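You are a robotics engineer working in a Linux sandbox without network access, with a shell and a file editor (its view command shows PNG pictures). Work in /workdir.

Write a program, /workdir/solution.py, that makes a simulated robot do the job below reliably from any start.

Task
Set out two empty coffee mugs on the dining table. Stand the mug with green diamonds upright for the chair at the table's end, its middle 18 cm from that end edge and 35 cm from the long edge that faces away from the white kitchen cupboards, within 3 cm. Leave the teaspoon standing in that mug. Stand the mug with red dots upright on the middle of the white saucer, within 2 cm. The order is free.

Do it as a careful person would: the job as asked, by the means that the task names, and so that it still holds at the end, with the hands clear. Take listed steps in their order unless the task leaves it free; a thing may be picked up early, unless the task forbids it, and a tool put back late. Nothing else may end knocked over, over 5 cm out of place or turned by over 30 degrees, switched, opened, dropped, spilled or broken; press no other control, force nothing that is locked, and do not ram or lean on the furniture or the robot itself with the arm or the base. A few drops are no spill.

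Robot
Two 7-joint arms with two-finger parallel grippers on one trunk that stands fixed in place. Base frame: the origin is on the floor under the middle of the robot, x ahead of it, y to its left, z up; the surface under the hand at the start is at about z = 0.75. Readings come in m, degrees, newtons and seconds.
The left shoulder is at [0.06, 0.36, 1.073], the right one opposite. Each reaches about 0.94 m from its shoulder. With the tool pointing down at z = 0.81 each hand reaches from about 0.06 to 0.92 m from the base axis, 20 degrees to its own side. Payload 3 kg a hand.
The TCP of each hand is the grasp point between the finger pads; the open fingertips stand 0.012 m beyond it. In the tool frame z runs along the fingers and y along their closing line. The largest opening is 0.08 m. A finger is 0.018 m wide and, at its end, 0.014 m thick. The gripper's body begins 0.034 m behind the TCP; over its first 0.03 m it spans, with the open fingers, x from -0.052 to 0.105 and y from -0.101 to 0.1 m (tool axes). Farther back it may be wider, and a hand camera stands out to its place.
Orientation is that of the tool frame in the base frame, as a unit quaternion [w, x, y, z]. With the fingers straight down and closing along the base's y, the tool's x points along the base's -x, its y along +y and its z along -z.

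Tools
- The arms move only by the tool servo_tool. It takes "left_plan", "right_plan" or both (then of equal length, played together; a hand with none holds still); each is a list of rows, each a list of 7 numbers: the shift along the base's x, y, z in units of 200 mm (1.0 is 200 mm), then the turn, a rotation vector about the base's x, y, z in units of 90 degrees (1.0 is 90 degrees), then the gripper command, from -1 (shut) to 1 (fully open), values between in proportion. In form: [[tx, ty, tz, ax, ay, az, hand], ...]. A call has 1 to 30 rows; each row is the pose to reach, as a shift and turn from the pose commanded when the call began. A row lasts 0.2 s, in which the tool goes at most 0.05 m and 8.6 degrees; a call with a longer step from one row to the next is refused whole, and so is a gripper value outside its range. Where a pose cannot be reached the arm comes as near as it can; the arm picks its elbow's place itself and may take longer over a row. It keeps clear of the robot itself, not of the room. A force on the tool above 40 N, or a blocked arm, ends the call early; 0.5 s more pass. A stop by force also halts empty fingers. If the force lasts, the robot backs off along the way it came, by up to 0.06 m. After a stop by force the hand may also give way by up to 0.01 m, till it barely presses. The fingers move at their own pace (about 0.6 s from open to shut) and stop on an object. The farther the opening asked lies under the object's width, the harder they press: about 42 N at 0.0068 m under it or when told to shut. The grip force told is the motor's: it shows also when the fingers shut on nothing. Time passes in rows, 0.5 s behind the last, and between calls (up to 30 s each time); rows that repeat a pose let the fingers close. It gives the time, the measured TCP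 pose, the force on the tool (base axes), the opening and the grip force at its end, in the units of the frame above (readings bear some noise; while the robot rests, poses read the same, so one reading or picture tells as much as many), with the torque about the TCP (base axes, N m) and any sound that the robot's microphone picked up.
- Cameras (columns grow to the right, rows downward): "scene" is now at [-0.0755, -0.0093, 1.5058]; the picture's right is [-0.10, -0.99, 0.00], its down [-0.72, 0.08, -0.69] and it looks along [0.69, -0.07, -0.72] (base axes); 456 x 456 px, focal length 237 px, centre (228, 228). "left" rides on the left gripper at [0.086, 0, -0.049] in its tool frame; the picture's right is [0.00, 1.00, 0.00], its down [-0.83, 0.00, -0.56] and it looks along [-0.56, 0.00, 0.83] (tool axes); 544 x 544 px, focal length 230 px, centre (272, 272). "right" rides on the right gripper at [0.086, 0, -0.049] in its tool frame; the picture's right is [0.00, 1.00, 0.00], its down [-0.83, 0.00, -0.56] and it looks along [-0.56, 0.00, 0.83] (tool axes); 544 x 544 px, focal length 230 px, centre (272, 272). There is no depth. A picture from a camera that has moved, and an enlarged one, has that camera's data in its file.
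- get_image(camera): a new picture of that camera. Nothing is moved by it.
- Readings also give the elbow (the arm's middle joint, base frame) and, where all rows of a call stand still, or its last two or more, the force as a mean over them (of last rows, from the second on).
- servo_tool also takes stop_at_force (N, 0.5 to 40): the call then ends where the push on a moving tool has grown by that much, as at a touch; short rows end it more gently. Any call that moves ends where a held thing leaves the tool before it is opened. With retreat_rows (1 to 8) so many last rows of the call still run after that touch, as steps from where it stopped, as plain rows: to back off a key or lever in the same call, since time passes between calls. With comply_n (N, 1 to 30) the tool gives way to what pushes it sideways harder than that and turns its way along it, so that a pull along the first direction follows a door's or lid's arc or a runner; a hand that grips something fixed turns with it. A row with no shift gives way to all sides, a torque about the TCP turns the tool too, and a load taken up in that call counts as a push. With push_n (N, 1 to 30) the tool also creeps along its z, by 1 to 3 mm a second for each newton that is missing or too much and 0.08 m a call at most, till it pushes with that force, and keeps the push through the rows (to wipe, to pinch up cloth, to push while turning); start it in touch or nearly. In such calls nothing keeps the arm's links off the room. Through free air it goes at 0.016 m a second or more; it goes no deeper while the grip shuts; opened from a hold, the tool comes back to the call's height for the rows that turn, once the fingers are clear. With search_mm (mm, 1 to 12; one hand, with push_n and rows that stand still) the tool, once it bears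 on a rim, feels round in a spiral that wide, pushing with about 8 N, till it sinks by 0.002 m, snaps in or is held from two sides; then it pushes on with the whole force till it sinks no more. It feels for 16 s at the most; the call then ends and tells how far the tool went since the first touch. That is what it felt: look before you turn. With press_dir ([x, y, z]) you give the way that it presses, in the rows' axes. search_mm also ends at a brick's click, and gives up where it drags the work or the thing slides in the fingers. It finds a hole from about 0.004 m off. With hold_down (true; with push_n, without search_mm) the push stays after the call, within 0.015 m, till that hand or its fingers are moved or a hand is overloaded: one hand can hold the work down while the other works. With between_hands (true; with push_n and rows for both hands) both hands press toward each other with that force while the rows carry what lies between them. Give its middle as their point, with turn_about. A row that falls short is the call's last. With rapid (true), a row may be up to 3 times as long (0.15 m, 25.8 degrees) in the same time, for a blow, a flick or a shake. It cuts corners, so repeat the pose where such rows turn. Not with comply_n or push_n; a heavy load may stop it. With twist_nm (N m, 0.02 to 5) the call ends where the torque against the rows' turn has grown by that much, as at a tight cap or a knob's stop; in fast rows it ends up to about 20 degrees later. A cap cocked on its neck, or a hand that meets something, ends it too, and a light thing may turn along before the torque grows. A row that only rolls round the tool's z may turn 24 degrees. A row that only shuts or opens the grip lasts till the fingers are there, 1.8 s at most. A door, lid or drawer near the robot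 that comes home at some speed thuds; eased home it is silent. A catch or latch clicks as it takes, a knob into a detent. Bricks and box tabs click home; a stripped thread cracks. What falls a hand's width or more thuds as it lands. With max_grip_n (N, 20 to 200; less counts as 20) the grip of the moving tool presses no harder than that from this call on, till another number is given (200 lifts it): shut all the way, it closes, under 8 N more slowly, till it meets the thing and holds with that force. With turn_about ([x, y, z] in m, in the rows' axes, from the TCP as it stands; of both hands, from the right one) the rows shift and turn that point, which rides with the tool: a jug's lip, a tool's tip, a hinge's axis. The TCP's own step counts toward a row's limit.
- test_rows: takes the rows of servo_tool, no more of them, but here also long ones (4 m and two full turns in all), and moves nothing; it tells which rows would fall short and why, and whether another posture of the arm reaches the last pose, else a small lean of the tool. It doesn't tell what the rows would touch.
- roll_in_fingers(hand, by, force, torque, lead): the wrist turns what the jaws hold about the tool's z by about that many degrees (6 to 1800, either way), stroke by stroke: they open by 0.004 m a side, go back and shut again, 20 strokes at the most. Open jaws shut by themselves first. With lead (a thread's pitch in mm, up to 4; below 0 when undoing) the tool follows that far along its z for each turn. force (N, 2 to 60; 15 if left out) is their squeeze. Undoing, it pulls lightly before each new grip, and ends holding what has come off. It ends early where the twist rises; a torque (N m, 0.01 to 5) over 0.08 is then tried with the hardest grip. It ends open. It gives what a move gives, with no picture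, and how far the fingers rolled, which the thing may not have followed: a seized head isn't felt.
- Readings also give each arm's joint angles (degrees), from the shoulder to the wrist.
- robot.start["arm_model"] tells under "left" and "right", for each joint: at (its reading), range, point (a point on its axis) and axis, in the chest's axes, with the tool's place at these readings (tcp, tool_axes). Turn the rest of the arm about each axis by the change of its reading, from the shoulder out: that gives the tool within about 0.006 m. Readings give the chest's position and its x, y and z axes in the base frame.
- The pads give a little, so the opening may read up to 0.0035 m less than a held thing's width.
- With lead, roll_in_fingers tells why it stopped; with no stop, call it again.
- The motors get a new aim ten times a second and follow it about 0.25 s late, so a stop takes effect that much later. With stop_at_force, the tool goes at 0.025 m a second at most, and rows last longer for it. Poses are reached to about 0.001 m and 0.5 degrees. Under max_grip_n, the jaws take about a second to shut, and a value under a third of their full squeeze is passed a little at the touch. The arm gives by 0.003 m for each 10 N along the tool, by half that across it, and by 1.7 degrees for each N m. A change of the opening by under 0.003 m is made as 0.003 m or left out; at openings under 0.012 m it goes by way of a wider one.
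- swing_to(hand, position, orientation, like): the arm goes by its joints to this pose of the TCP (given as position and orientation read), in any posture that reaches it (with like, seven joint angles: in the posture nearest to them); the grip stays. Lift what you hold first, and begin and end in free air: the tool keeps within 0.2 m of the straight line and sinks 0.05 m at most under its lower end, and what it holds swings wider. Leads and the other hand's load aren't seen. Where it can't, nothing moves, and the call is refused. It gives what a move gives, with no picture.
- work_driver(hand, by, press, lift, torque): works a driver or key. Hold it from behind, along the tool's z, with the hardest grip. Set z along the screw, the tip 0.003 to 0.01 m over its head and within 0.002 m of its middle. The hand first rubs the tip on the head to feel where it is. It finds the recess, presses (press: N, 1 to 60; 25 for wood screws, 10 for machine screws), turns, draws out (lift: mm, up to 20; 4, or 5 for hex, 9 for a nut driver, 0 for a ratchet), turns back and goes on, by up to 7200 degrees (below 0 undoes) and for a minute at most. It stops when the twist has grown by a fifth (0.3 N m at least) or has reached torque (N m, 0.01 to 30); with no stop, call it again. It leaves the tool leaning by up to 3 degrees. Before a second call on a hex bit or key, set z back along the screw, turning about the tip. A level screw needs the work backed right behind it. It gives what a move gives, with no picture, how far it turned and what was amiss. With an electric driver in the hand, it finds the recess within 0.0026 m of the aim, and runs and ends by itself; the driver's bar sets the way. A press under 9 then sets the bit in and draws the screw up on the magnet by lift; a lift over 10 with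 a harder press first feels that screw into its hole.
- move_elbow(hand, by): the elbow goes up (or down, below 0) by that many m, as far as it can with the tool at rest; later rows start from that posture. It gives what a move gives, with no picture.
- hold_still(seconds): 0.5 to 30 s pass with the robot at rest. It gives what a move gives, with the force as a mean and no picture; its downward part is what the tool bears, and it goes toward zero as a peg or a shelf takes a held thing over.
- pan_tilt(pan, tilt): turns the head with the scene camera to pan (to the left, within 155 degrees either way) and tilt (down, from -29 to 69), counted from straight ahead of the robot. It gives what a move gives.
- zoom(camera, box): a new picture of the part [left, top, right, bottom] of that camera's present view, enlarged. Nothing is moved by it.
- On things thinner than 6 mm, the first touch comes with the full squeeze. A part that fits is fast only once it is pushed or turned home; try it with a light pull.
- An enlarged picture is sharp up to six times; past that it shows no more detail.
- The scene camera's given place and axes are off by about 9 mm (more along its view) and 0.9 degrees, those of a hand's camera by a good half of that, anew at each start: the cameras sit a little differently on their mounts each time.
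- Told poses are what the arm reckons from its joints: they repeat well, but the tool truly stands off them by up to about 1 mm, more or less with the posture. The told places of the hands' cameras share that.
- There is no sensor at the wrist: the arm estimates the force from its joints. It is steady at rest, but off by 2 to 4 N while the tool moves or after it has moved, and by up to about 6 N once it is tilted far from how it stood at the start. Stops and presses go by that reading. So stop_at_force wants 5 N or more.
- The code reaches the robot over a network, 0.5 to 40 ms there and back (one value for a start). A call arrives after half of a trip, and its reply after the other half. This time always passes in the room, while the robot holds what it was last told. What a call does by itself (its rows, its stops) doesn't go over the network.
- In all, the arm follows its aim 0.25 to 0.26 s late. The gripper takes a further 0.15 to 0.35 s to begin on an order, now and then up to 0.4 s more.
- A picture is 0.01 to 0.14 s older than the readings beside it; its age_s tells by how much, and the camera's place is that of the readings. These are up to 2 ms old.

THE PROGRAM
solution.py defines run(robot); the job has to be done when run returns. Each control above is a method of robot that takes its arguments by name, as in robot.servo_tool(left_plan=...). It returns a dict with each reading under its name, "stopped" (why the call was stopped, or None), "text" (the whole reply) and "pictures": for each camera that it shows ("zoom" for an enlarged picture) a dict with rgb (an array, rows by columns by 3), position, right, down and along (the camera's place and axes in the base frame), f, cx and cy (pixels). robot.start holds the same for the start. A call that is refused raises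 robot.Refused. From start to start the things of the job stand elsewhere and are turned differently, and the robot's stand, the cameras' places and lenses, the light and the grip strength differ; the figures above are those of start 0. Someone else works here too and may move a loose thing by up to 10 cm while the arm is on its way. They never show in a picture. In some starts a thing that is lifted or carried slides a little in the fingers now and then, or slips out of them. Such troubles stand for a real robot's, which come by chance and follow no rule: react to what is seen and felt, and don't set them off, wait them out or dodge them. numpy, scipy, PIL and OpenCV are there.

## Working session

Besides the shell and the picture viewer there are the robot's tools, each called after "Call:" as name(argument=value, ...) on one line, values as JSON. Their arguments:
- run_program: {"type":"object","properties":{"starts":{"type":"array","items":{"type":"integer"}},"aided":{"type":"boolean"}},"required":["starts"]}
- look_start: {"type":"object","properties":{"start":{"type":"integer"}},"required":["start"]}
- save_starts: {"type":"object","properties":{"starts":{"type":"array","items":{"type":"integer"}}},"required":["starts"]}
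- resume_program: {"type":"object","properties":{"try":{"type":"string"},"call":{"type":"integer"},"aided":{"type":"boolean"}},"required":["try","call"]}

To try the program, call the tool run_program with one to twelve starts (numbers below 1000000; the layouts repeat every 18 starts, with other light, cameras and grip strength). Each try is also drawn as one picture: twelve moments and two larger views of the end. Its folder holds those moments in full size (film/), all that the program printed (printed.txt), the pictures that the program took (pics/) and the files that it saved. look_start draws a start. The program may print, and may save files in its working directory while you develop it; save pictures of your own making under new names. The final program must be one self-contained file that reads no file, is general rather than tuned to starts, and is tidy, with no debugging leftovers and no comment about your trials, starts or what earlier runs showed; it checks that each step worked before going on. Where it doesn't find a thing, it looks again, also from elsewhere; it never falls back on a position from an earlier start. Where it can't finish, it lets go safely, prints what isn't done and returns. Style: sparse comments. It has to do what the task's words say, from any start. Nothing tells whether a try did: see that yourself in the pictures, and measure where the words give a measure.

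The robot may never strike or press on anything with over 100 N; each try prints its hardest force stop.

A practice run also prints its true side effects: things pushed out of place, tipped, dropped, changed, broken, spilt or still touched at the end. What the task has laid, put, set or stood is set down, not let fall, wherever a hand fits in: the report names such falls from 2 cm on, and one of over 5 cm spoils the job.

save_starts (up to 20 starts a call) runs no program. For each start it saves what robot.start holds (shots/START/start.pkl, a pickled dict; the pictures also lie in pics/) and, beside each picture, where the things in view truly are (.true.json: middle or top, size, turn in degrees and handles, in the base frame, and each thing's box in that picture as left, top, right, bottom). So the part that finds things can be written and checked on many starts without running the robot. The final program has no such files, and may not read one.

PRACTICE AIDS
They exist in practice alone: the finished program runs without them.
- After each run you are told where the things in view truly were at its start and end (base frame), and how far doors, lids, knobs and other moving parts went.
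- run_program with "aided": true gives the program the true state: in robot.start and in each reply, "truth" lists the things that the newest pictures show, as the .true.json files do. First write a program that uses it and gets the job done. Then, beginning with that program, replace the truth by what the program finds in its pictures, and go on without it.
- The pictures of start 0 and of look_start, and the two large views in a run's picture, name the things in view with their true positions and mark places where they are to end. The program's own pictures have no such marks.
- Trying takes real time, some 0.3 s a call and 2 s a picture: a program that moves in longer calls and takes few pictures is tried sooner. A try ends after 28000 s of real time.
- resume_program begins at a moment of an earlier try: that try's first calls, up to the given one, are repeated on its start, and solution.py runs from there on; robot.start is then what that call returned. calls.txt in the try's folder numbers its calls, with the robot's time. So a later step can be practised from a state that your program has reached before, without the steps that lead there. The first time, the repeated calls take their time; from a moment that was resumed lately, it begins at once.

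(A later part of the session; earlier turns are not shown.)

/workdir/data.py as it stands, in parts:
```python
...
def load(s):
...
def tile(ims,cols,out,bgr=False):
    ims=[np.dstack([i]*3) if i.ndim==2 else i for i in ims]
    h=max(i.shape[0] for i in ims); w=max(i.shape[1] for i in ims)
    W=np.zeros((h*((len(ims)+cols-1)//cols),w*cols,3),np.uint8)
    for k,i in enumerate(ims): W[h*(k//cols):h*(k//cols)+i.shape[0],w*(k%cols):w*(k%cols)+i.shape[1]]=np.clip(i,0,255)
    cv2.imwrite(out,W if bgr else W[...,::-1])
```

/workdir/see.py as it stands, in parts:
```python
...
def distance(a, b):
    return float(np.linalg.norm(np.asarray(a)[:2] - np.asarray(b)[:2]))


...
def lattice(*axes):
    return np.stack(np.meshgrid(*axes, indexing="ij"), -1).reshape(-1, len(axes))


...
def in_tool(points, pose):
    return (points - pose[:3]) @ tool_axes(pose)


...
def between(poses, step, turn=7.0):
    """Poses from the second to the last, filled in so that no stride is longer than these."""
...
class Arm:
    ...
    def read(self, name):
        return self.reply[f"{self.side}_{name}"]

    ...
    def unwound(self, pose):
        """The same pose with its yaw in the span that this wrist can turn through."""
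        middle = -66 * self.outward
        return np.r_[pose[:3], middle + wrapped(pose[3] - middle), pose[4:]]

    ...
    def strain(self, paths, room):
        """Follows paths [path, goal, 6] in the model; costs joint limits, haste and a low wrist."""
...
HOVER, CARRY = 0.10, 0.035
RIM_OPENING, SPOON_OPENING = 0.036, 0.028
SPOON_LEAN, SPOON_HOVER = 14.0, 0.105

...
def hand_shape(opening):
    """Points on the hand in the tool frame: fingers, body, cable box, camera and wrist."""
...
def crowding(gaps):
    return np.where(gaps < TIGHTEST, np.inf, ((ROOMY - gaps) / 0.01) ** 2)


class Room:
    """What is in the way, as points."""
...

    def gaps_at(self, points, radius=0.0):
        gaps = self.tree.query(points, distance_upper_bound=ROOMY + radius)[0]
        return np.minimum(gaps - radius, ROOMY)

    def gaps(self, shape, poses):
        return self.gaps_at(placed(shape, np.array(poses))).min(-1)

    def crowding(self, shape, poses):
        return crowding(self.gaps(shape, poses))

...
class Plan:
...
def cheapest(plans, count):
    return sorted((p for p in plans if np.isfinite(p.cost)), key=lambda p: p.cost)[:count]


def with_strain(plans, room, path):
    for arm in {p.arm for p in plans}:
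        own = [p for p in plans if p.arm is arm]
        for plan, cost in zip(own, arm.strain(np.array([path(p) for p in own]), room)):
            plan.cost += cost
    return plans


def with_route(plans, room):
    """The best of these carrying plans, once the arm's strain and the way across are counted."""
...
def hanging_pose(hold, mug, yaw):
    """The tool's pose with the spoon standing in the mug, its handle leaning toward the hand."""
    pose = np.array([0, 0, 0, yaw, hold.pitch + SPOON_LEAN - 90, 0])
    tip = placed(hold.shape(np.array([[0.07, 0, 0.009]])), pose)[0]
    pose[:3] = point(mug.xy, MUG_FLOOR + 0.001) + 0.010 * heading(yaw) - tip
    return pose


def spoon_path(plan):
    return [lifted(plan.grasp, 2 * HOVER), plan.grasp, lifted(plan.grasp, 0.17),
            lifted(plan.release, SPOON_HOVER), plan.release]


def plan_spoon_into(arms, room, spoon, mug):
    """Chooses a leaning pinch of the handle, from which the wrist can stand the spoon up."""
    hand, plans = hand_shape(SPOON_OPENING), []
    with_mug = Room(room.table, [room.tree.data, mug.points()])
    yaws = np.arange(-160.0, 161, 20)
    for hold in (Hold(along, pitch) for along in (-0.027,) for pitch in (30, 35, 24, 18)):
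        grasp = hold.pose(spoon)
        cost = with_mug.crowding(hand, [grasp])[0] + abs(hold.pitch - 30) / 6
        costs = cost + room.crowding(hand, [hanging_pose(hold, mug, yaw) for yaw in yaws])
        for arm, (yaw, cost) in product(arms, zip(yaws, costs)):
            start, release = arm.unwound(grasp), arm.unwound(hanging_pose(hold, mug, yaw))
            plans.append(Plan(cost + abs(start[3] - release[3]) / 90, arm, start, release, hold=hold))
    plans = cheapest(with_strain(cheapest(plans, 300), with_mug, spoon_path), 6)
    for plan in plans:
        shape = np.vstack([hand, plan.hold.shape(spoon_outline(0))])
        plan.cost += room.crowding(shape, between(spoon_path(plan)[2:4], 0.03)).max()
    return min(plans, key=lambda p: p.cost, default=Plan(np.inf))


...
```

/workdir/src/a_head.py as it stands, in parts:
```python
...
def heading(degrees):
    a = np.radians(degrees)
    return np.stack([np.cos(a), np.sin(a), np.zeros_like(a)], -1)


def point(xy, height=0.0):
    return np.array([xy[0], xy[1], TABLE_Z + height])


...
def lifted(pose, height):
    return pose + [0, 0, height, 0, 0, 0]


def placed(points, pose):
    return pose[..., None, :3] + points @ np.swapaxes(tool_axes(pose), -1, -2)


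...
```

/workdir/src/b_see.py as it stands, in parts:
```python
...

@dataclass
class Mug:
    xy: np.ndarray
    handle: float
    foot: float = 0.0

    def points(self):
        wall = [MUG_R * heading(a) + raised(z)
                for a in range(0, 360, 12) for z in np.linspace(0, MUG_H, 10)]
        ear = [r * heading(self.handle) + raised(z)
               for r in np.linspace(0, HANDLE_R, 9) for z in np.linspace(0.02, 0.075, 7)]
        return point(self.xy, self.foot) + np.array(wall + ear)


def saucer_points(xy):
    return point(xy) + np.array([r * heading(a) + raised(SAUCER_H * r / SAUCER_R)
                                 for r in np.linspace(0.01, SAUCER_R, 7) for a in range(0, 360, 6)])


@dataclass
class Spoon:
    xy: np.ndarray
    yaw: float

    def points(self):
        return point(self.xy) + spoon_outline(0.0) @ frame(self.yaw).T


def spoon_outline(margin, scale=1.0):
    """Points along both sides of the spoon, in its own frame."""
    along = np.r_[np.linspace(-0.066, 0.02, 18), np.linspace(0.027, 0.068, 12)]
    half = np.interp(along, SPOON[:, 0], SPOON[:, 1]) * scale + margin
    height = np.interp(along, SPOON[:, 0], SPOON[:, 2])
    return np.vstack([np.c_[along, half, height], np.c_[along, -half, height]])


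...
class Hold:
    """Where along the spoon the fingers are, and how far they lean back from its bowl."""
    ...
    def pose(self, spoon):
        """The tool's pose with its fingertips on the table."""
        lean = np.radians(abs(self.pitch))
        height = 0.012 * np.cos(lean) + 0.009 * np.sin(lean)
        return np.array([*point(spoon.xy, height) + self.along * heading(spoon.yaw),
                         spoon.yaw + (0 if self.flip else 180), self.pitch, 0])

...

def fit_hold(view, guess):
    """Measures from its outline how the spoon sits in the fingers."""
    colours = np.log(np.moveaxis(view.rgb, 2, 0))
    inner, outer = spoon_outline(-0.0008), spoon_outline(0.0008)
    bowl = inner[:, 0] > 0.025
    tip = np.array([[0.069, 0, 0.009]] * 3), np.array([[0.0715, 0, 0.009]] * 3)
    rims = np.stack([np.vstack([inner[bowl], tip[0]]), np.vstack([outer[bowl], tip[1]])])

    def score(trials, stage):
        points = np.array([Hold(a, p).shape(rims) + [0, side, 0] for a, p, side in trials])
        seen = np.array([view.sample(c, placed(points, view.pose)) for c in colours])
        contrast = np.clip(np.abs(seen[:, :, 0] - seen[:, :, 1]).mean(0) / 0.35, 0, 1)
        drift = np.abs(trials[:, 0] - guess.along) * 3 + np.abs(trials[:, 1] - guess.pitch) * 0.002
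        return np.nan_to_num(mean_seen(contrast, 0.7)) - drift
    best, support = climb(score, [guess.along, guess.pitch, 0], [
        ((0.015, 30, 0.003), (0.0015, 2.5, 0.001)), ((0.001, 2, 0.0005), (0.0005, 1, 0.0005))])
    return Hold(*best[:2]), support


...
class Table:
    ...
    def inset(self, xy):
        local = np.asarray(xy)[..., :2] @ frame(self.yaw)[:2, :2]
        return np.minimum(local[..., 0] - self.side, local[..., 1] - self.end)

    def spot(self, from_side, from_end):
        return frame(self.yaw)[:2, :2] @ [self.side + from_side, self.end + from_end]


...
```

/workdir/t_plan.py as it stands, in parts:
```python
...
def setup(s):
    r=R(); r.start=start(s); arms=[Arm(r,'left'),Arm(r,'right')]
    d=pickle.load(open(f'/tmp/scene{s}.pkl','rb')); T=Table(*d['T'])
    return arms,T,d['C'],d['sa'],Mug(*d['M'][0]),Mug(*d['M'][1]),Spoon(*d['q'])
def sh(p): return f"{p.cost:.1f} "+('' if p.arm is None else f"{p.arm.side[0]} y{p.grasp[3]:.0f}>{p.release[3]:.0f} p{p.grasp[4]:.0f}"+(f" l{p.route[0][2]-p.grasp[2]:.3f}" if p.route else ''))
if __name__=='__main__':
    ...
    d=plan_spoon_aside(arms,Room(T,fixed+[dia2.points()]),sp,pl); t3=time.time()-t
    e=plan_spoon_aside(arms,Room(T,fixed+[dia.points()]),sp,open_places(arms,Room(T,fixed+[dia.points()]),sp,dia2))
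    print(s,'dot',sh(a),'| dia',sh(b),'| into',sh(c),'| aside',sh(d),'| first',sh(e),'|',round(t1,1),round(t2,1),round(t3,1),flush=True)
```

```bash
cd /workdir && cat > t_gap.py <<'E'
from t_plan import *
def true_clutter(s):
    top=np.array([t for t in __import__('json').load(open(f'shots/{s}/pics/000_scene.true.json'))['things'] if 'east half' in t['name']][0]['top'][:2]) if 0 else load(s)[1]['top']
    g=top+[-.11,-.33]; glass=np.array([point(g,z)+(0.027+z*.1)*heading(a) for a in range(0,360,6) for z in np.arange(0,.091,.005)])
    sc=point(top+[-.06,-.15])+box((-.11,.11),(-.085,.085),(0,.018),.005)
    return glass,sc,g
for s in (0,3,4,9,10,11,12,13,7,6):
    arms,T,C,sa,dia,dot,sp=setup(s); goal=T.spot(.35,.18); glass,sc,g=true_clutter(s)
    hand=hand_shape(SPOON_OPENING); print(s,'spoon',sp.xy,round(sp.yaw),'glass',g,'goal',goal)
    rooms=[Room(T,[x]) for x in (C,glass,sc,Mug(goal,0).points(),np.vstack([Mug(sa,90).points(),saucer_points(sa)]))]
    for h in (Hold(-.027,30),Hold(-.027,18),Hold(-.01,0),Hold(-.01,0,True),Hold(-.03,20,True),Hold(0.01,-20),Hold(.01,20,True)):
        print('   ',h,[int(1e3*r.gaps(hand,[h.pose(sp)])[0]) for r in rooms],[round(a.strain(np.array([[lifted(a.unwound(h.pose(sp)),.2),a.unwound(h.pose(sp))]]),rooms[1])[0],1).item() for a in arms])
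E
python3 -W ignore t_gap.py
```

```text
0 spoon [ 0.75 -0.03] 284 glass [0.85 0.02] goal [ 0.75 -0.17]
    Hold(along=-0.027, pitch=30, flip=False) [1, 1, 35, 35, 13] [1.6, inf]
    Hold(along=-0.027, pitch=18, flip=False) [1, 1, 35, 35, 20] [inf, 1.8]
    Hold(along=-0.01, pitch=0, flip=False) [1, 0, 35, 5, 35] [inf, 0.0]
    Hold(along=-0.01, pitch=0, flip=True) [1, 0, 35, 35, 35] [0.9, 1.0]
    Hold(along=-0.03, pitch=20, flip=True) [1, 0, 35, 20, 35] [inf, 0.0]
    Hold(along=0.01, pitch=-20, flip=False) [0, 2, 35, 2, 35] [inf, 0.0]
    Hold(along=0.01, pitch=20, flip=True) [0, 2, 35, 9, 35] [inf, 0.0]
3 spoon [ 0.77 -0.08] 79 glass [ 0.85 -0.03] goal [ 0.76 -0.22]
    Hold(along=-0.027, pitch=30, flip=False) [20, 29, 35, 1, 35] [inf, 0.1]
    Hold(along=-0.027, pitch=18, flip=False) [17, 17, 35, 1, 35] [inf, 2.2]
    Hold(along=-0.01, pitch=0, flip=False) [3, 16, 35, 35, 35] [inf, inf]
    Hold(along=-0.01, pitch=0, flip=True) [3, 16, 35, 4, 35] [inf, 0.0]
    Hold(along=-0.03, pitch=20, flip=True) [3, 7, 35, 7, 35] [inf, 2.1]
    Hold(along=0.01, pitch=-20, flip=False) [0, 1, 14, 35, 35] [inf, inf]
    Hold(along=0.01, pitch=20, flip=True) [0, 1, 35, 29, 35] [inf, inf]
4 spoon [ 0.74 -0.05] 95 glass [ 0.85 -0.03] goal [ 0.76 -0.22]
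    Hold(along=-0.027, pitch=30, flip=False) [8, 9, 35, 4, 35] [inf, 0.0]
    Hold(along=-0.027, pitch=18, flip=False) [3, 3, 35, 12, 35] [inf, 0.0]
    Hold(along=-0.01, pitch=0, flip=False) [1, 1, 35, 35, 35] [inf, 2.5]
    Hold(along=-0.01, pitch=0, flip=True) [1, 1, 35, 6, 35] [inf, 0.0]
    Hold(along=-0.03, pitch=20, flip=True) [0, 1, 35, 14, 35] [inf, 0.0]
    Hold(along=0.01, pitch=-20, flip=False) [0, 1, 35, 35, 35] [0.0, inf]
    Hold(along=0.01, pitch=20, flip=True) [0, 1, 35, 35, 35] [4.0, 0.3]
9 spoon [ 0.82 -0.01] 76 glass [0.9  0.02] goal [ 0.8  -0.18]
    Hold(along=-0.027, pitch=30, flip=False) [22, 28, 35, 4, 35] [inf, 2.3]
    Hold(along=-0.027, pitch=18, flip=False) [16, 22, 35, 12, 35] [inf, inf]
    Hold(along=-0.01, pitch=0, flip=False) [1, 0, 35, 35, 35] [inf, inf]
    Hold(along=-0.01, pitch=0, flip=True) [1, 0, 35, 10, 35] [inf, inf]
    Hold(along=-0.03, pitch=20, flip=True) [1, 0, 35, 17, 35] [inf, inf]
    Hold(along=0.01, pitch=-20, flip=False) [1, 0, 5, 35, 35] [inf, inf]
    Hold(along=0.01, pitch=20, flip=True) [1, 0, 35, 35, 35] [inf, inf]
10 spoon [ 0.78 -0.08] 270 glass [ 0.9  -0.08] goal [ 0.81 -0.27]
    Hold(along=-0.027, pitch=30, flip=False) [7, 5, 33, 35, 35] [1.1, inf]
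    Hold(along=-0.027, pitch=18, flip=False) [3, 2, 35, 35, 35] [6.8, inf]
    Hold(along=-0.01, pitch=0, flip=False) [0, 1, 35, 35, 35] [inf, 0.1]
    Hold(along=-0.01, pitch=0, flip=True) [0, 1, 35, 35, 35] [inf, 4.1]
    Hold(along=-0.03, pitch=20, flip=True) [0, 0, 35, 35, 35] [inf, 0.7]
    Hold(along=0.01, pitch=-20, flip=False) [1, 1, 35, 14, 35] [inf, 0.0]
    Hold(along=0.01, pitch=20, flip=True) [1, 1, 35, 35, 35] [inf, 0.2]
11 spoon [ 0.7  -0.11] 180 glass [ 0.85 -0.03] goal [ 0.75 -0.22]
    Hold(along=-0.027, pitch=30, flip=False) [3, 2, 35, 1, 35] [inf, inf]
    Hold(along=-0.027, pitch=18, flip=False) [4, 10, 35, 0, 35] [inf, 0.2]
    Hold(along=-0.01, pitch=0, flip=False) [32, 35, 35, 3, 35] [13.8, 0.0]
    Hold(along=-0.01, pitch=0, flip=True) [32, 35, 35, 3, 35] [7.9, 0.0]
    Hold(along=-0.03, pitch=20, flip=True) [35, 35, 35, 2, 35] [0.0, 0.0]
    Hold(along=0.01, pitch=-20, flip=False) [28, 35, 35, 19, 34] [0.0, 0.0]
    Hold(along=0.01, pitch=20, flip=True) [35, 35, 35, 19, 34] [0.0, 0.0]
12 spoon [ 0.79 -0.  ] 98 glass [ 0.9  -0.03] goal [ 0.81 -0.22]
    Hold(along=-0.027, pitch=30, flip=False) [1, 0, 35, 23, 35] [inf, 1.2]
    Hold(along=-0.027, pitch=18, flip=False) [1, 1, 35, 35, 35] [inf, 1.9]
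    Hold(along=-0.01, pitch=0, flip=False) [1, 1, 35, 35, 35] [inf, inf]
    Hold(along=-0.01, pitch=0, flip=True) [1, 1, 35, 35, 35] [inf, inf]
    Hold(along=-0.03, pitch=20, flip=True) [1, 1, 35, 35, 35] [inf, inf]
    Hold(along=0.01, pitch=-20, flip=False) [11, 14, 24, 35, 35] [0.1, inf]
    Hold(along=0.01, pitch=20, flip=True) [11, 14, 24, 35, 35] [3.1, inf]
13 spoon [0.7 0.1] 86 glass [0.8  0.02] goal [ 0.71 -0.17]
    Hold(along=-0.027, pitch=30, flip=False) [0, 2, 27, 35, 35] [0.0, 1.3]
    Hold(along=-0.027, pitch=18, flip=False) [1, 1, 29, 35, 35] [0.0, inf]
    Hold(along=-0.01, pitch=0, flip=False) [3, 11, 15, 35, 35] [0.0, inf]
    Hold(along=-0.01, pitch=0, flip=True) [3, 11, 15, 35, 35] [2.2, 0.8]
    Hold(along=-0.03, pitch=20, flip=True) [3, 8, 25, 35, 35] [0.0, inf]
    Hold(along=0.01, pitch=-20, flip=False) [3, 35, 5, 35, 35] [0.0, inf]
    Hold(along=0.01, pitch=20, flip=True) [3, 35, 5, 35, 35] [0.0, inf]
7 spoon [0.74 0.06] 271 glass [0.9  0.02] goal [ 0.8  -0.17]
    Hold(along=-0.027, pitch=30, flip=False) [14, 35, 16, 35, 15] [0.0, inf]
    Hold(along=-0.027, pitch=18, flip=False) [20, 35, 22, 35, 20] [0.3, inf]
    Hold(along=-0.01, pitch=0, flip=False) [20, 24, 35, 35, 30] [4.4, inf]
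    Hold(along=-0.01, pitch=0, flip=True) [20, 24, 35, 35, 30] [0.0, inf]
    Hold(along=-0.03, pitch=20, flip=True) [18, 20, 35, 35, 34] [0.0, 3.8]
    Hold(along=0.01, pitch=-20, flip=False) [18, 17, 35, 35, 35] [inf, 0.0]
    Hold(along=0.01, pitch=20, flip=True) [18, 17, 35, 35, 35] [0.9, 2.3]
6 spoon [0.67 0.1 ] 294 glass [0.8  0.02] goal [ 0.7  -0.17]
    Hold(along=-0.027, pitch=30, flip=False) [11, 35, 16, 35, 18] [inf, inf]
    Hold(along=-0.027, pitch=18, flip=False) [17, 35, 22, 35, 35] [inf, 2.3]
    Hold(along=-0.01, pitch=0, flip=False) [26, 35, 28, 35, 35] [inf, 0.0]
    Hold(along=-0.01, pitch=0, flip=True) [26, 35, 28, 35, 35] [0.0, 1.4]
    Hold(along=-0.03, pitch=20, flip=True) [6, 15, 21, 35, 35] [0.0, 0.0]
    Hold(along=0.01, pitch=-20, flip=False) [3, 7, 22, 35, 35] [inf, 0.0]
    Hold(along=0.01, pitch=20, flip=True) [3, 7, 22, 35, 35] [0.0, 0.0]
```

```bash
cd /workdir && python3 - <<'E'
s=open('src/b_see.py').read()
i=s.index("@dataclass\nclass Hold"); j=s.index("def fit_hold")
s=s[:i]+'''@dataclass
class Hold:
    """A pinch of the spoon: where along it, and how far the fingers lean away from the camera.

    The camera is on the bowl's side unless flipped. Jaws that come down askew swing the spoon round.
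    """
    along: float
    pitch: float
    flip: bool = False
    skew: float = 0.0

    @property
    def opening(self):
        skew = np.radians(abs(self.skew))
        return 0.028 / np.cos(skew) + 0.018 * np.tan(skew)

    def pose(self, spoon):
        """The tool's pose with its fingertips on the table."""
        lean = np.radians(abs(self.pitch))
        height = 0.012 * np.cos(lean) + 0.009 * np.sin(lean)
        return np.array([*point(spoon.xy, height) + self.along * heading(spoon.yaw),
                         spoon.yaw + (0 if self.flip else 180) + self.skew, self.pitch, 0])

    def shape(self, points):
        """Points of the held spoon's frame in the tool's."""
        return in_tool(point((0, 0)) + points, replace(self, skew=0.0).pose(Spoon(np.zeros(2), 0.0)))


'''+s[j:]
open('src/b_see.py','w').write(s)

s=open('src/d_plan.py').read()
s=s.replace("RIM_OPENING, SPOON_OPENING = 0.036, 0.028\nSPOON_LEAN, SPOON_HOVER = 14.0, 0.105","RIM_OPENING = 0.036\nSPOON_LEAN, SPOON_HOVER, LEANING_HOLD = 14.0, 0.105, Hold(-0.027, 30)")
i=s.index("def plan_spoon_into")
s=s[:i]+'''def spoon_pinches(arms, room, spoon, holds):
    """The best of these holds for hands coming down on the lying spoon; each has a cost."""
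    plans = []
    for hold, cost in holds:
        grasp, held = hold.pose(spoon), hold.shape(spoon_outline(0))
        cost += room.crowding(hand_shape(hold.opening), [grasp])[0]
        if hold.skew:
            swing = [grasp - [0, 0, 0, back, 0, 0] for back in (0, hold.skew / 3, hold.skew * 2 / 3)]
            cost += room.crowding(held, swing).max() / 2
        shape = np.vstack([hand_shape(0.028), held])
        plans += [Plan(cost, arm, arm.unwound(grasp), shape=shape, hold=hold) for arm in arms]
    plans = with_strain(cheapest(plans, 500), room, lambda p: [lifted(p.grasp, 2 * HOVER), p.grasp])
    return cheapest(plans, 16)


def plan_spoon_into(arms, room, spoon, mug):
    """Chooses a leaning pinch of the handle, from which the wrist can stand the spoon up."""
    with_mug, plans = room.plus(mug.points()), []
    holds = [(replace(LEANING_HOLD, pitch=pitch, skew=skew), abs(pitch - 30) / 5 + (skew / 10) ** 2)
             for pitch, skew in product((30, 35, 24, 18), (0, -10, 10, -20, 20))]
    for pinch in spoon_pinches(arms, with_mug, spoon, holds):
        releases = [pinch.arm.unwound(hanging_pose(pinch.hold, mug, yaw)) for yaw in range(0, 360, 20)]
        plans += [replace(pinch, cost=pinch.cost + cost + abs(pinch.grasp[3] - release[3]) / 120,
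                          release=release)
                  for release, cost in zip(releases, room.crowding(pinch.shape, releases))]
    plans = cheapest(with_strain(cheapest(plans, 300), with_mug, spoon_path), 10)
    for plan in plans:
        plan.cost += room.crowding(plan.shape, between(spoon_path(plan)[2:4], 0.03)).max()
    return min(plans, key=lambda p: p.cost, default=Plan(np.inf))


def open_places(arms, room, spoon, mug):
    """Places on the open table from which the spoon goes well into the mug, with their costs."""
    room = room.plus(mug.points())
    places = [Spoon(np.array([x, y]), yaw) for x, y, yaw in lattice(
        np.arange(0.44, 0.76, 0.04), np.arange(-0.32, 0.2, 0.04), np.arange(100, 261, 40))]
    places = [s for s in places if room.table.inset(s.points()).min() > 0.04]
    gaps = np.minimum(room.gaps(hand_shape(0.05), [LEANING_HOLD.pose(s) for s in places]),
                      [room.gaps_at(s.points(), 0.015).min() for s in places])
    costs = 2 * crowding(gaps) + [5 * distance(s.xy, spoon.xy) for s in places]
    plans = [Plan(cost, arm, arm.unwound(LEANING_HOLD.pose(s)),
                  arm.unwound(hanging_pose(LEANING_HOLD, mug, 40)), shape=s)
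             for arm, (s, cost) in product(arms, zip(places, costs))]
    plans = cheapest(with_strain(cheapest(plans, 500), room, spoon_path), 40)
    return [(plan.shape, plan.cost) for plan in plans]


def plan_spoon_aside(arms, room, spoon, places):
    """Chooses any free pinch of the spoon, and one of the places to lay it."""
    holds = [(Hold(along, pitch, flip, skew),
              abs(pitch) / 25 + 40 * abs(along + 0.012) + flip / 2 + (skew / 30) ** 2)
             for along, pitch, flip, skew in product(
                 (-0.012, -0.025, -0.038), (0, -12, -22, 15, 30), (False, True), range(-48, 49, 16))]
    plans = []
    for pinch, (place, cost) in product(spoon_pinches(arms, room, spoon, holds), places):
        release = pinch.arm.unwound(replace(pinch.hold, skew=0.0).pose(place))
        cost += room.crowding(pinch.shape, [release])[0] + abs(pinch.grasp[3] - release[3]) / 120
        plans.append(replace(pinch, cost=pinch.cost + cost, release=release))
    return with_route(plans, room)
'''
s=s.replace('''    def gaps_at(''','''    def plus(self, cloud):
        return Room(self.table, [self.tree.data, cloud])

    def gaps_at(''')
open('src/d_plan.py','w').write(s)
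s=open('t_plan.py').read()
s=s.replace("sp,open_places(arms,Room(T,fixed+[dia.points()]),sp,dia2))","sp,pl)").replace('''if p.route else ''))''','''if p.route else '')+(f" s{p.hold.along*1e3:.0f} k{p.hold.skew}{'F'*p.hold.flip}" if p.hold else ''))''').replace("'dot',sh(a),'| dia',sh(b),","")
open('t_plan.py','w').write(s)
E
cat src/[a-d]_*.py > see.py
(python3 -W ignore t_plan.py $(seq 0 8) > /tmp/o1 2>&1 &  python3 -W ignore t_plan.py $(seq 9 17) > /tmp/o2 2>&1; wait; cat /tmp/o1 /tmp/o2)
```

```text
0 | into inf  | aside 23.5 l y56>-80 p-22 l0.070 s-25 k-48 | first 26.7 r y56>80 p-22 l0.035 s-12 k-48 | 1.0 0.1 5.7
1 | into 8.2 r y156>120 p18 s-27 k10 | aside 1.8 r y146>80 p0 l0.035 s-12 k0 | first 2.3 r y146>80 p0 l0.035 s-12 k0 | 0.8 0.4 2.3
2 | into 6.8 r y145>-60 p18 s-27 k10 | aside 1.4 r y135>80 p0 l0.035 s-12 k0 | first 1.5 r y135>80 p0 l0.035 s-25 k0 | 1.4 0.6 2.5
3 | into inf  | aside 12.5 r y-85>-80 p15 l0.035 s-12 k16 | first 19.3 r y79>100 p-12 l0.070 s-12 k0F | 0.9 0.0 2.5
4 | into 20.9 r y-105>60 p18 s-27 k-20 | aside 8.6 r y143>140 p30 l0.035 s-12 k48F | first 7.3 r y-101>-80 p30 l0.035 s-25 k-16 | 1.0 0.2 1.7
5 | into 0.1 r y104>100 p30 s-27 k0 | aside 1.8 r y120>80 p15 l0.035 s-12 k16 | first 1.8 r y120>80 p15 l0.035 s-12 k16 | 0.8 0.5 2.2
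6 | into 12.5 r y134>140 p30 s-27 k20 | aside 2.1 r y114>80 p0 l0.035 s-12 k0 | first 2.6 l y-66>-100 p0 l0.035 s-12 k0F | 0.5 0.5 2.0
7 | into inf  | aside 2.8 l y-89>-100 p0 l0.035 s-25 k0F | first 2.8 l y-89>-100 p0 l0.035 s-25 k0F | 1.0 0.6 2.0
8 | into 6.6 l y-109>-60 p18 s-27 k-10 | aside 0.9 l y-99>-80 p0 l0.035 s-12 k0 | first 8.5 r y-67>-80 p30 l0.035 s-25 k32 | 1.4 0.5 2.1
9 | into inf  | aside 34.7 r y-88>40 p15 l0.070 s-38 k16 | first 36.2 r y76>140 p-12 l0.070 s-25 k0F | 1.0 0.2 3.8
10 | into 11.0 r y110>100 p18 s-27 k20 | aside 4.8 r y122>80 p15 l0.035 s-12 k32 | first 5.2 r y122>80 p15 l0.035 s-12 k32 | 0.8 0.4 1.9
11 | into inf  | aside 4.4 r y-16>80 p-22 l0.035 s-12 k-16 | first 21.0 r y180>100 p0 l0.125 s-12 k0F | 0.8 0.1 3.2
12 | into inf  | aside 4.7 l y-66>-80 p-22 l0.035 s-12 k16 | first 4.7 l y-66>-80 p-22 l0.035 s-12 k16 | 2.0 0.0 1.3
13 | into inf  | aside 18.6 l y-62>-80 p-22 l0.070 s-38 k32 | first 28.8 l y-46>-80 p-12 l0.125 s-38 k48 | 0.9 0.1 5.8
14 | into inf  | aside 1.4 l y46>-40 p0 l0.035 s-12 k0 | first 1.4 l y46>-40 p0 l0.035 s-12 k0 | 0.9 0.3 2.4
15 | into inf  | aside 2.4 r y-24>40 p-22 l0.035 s-12 k-16 | first 3.6 r y-8>80 p-12 l0.035 s-12 k0 | 1.2 0.1 1.9
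16 | into 7.4 r y-107>20 p30 s-27 k0 | aside 3.2 l y-139>-80 p15 l0.035 s-12 k-32 | first 3.2 l y-139>-80 p15 l0.035 s-12 k-32 | 0.8 0.5 2.0
17 | into 0.9 r y230>120 p30 s-27 k0 | aside 0.7 l y-130>-80 p0 l0.035 s-12 k0 | first 0.7 l y-130>-80 p0 l0.035 s-12 k0 | 1.8 0.5 1.8
```

```bash
cd /workdir && cat > t_gap.py <<'E'
from t_plan import *
def true_clutter(s):
    top=load(s)[1]['top']
    g=top+[-.11,-.33]; glass=np.array([point(g,z)+(0.027+z*.1)*heading(a) for a in range(0,360,6) for z in np.arange(0,.091,.005)])
    sc=point(top+[-.06,-.15])+box((-.11,.11),(-.085,.085),(0,.018),.005)
    return glass,sc,g
o=[]
for s in (0,3,9,13):
    arms,T,C,sa,dia,dot,sp=setup(s); goal=T.spot(.35,.18); glass,sc,g=true_clutter(s)
    print(s,'spoon',sp.xy,round(sp.yaw),'glass',g,'goal',goal,'dia',dia.xy)
    fixed=[C,Mug(sa,90,.006).points(),saucer_points(sa)]
    holds = [(Hold(along, pitch, flip, skew), abs(pitch) / 25 + 40 * abs(along + 0.012) + flip / 2 + (skew / 30) ** 2)
             for along, pitch, flip, skew in product((-0.012, -0.025, -0.038), (0, -12, -22, 15, 30), (False, True), range(-48, 49, 16))]
    for m in (dia,Mug(goal,0)):
        room=Room(T,fixed+[m.points()]); P=spoon_pinches(arms,room,sp,holds)
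        for p in P[:3]:
            print('   ',round(p.cost,1),p.arm.side,p.hold,[int(1e3*Room(T,[x]).gaps(hand_shape(p.hold.opening),[p.grasp])[0]) for x in (C,glass,sc,m.points(),fixed[1])],p.arm.strain(np.array([[lifted(p.grasp,.2),p.grasp]]),room))
        im=np.zeros((400,400,3),np.uint8); X=np.vstack(fixed+[m.points(),sp.points()]); X=X[np.argsort(X[:,2])]
        px=lambda q:(int(200-(q[1]-sp.xy[1])*700),int(200-(q[0]-sp.xy[0])*700))
        cm=cv2.applyColorMap(np.clip((X[:,2]-.75)/.2*255,0,255).astype(np.uint8)[:,None],cv2.COLORMAP_JET)[:,0]
        for q,c in zip(X,cm): cv2.circle(im,px(q),2,c.tolist(),-1)
        for q in placed(hand_shape(P[0].hold.opening),P[0].grasp):
            if q[2]<.86: cv2.circle(im,px(q),1,(255,255,255),-1)
        cv2.circle(im,px(g),25,(255,0,255),1)
        o.append(im)
tile(o,4,'/tmp/a.png',True)
E
python3 -W ignore t_gap.py
```

```text
0 spoon [ 0.75 -0.03] 284 glass [0.85 0.02] goal [ 0.75 -0.17] dia [ 0.57 -0.19]
    6.1 right Hold(along=-0.012, pitch=-22, flip=False, skew=-48) [21, 35, 35, 35, 32] [0.]
    7.1 left Hold(along=-0.012, pitch=-22, flip=False, skew=-48) [21, 35, 35, 35, 32] [1.07]
    8.1 right Hold(along=-0.012, pitch=30, flip=True, skew=-32) [18, 32, 35, 35, 35] [2.62]
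    10.4 right Hold(along=-0.025, pitch=-22, flip=False, skew=-48) [11, 35, 35, 9, 23] [0.]
    11.0 left Hold(along=-0.025, pitch=-22, flip=False, skew=-48) [11, 35, 35, 9, 23] [0.57]
3 spoon [ 0.77 -0.08] 79 glass [ 0.85 -0.03] goal [ 0.76 -0.22] dia [ 0.65 -0.16]
    6.4 right Hold(along=-0.012, pitch=-12, flip=True, skew=0) [11, 24, 35, 17, 35] [0.]
    8.9 right Hold(along=-0.012, pitch=15, flip=False, skew=0) [14, 17, 35, 13, 35] [3.63]
    8.2 right Hold(along=-0.012, pitch=15, flip=False, skew=16) [9, 10, 35, 17, 35] [0.14]
    8.3 right Hold(along=-0.012, pitch=15, flip=False, skew=0) [14, 17, 35, 18, 35] [3.63]
9 spoon [ 0.82 -0.01] 76 glass [0.9  0.02] goal [ 0.8  -0.18] dia [ 0.68 -0.08]
    14.7 right Hold(along=-0.025, pitch=-12, flip=True, skew=0) [9, 25, 35, 11, 35] [6.8]
    14.4 right Hold(along=-0.038, pitch=15, flip=False, skew=16) [9, 17, 35, 18, 35] [5.98]
13 spoon [0.7 0.1] 86 glass [0.8  0.02] goal [ 0.71 -0.17] dia [ 0.56 -0.13]
    5.8 left Hold(along=-0.038, pitch=-22, flip=False, skew=32) [18, 35, 19, 35, 35] [0.]
    6.8 left Hold(along=-0.012, pitch=-22, flip=False, skew=0) [10, 27, 13, 35, 35] [0.]
    7.6 left Hold(along=-0.025, pitch=-22, flip=False, skew=32) [12, 35, 11, 35, 35] [0.]
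    5.8 left Hold(along=-0.038, pitch=-22, flip=False, skew=32) [18, 35, 19, 35, 35] [0.]
    6.8 left Hold(along=-0.012, pitch=-22, flip=False, skew=0) [10, 27, 13, 35, 35] [0.]
    7.6 left Hold(along=-0.025, pitch=-22, flip=False, skew=32) [12, 35, 11, 35, 35] [0.]
```

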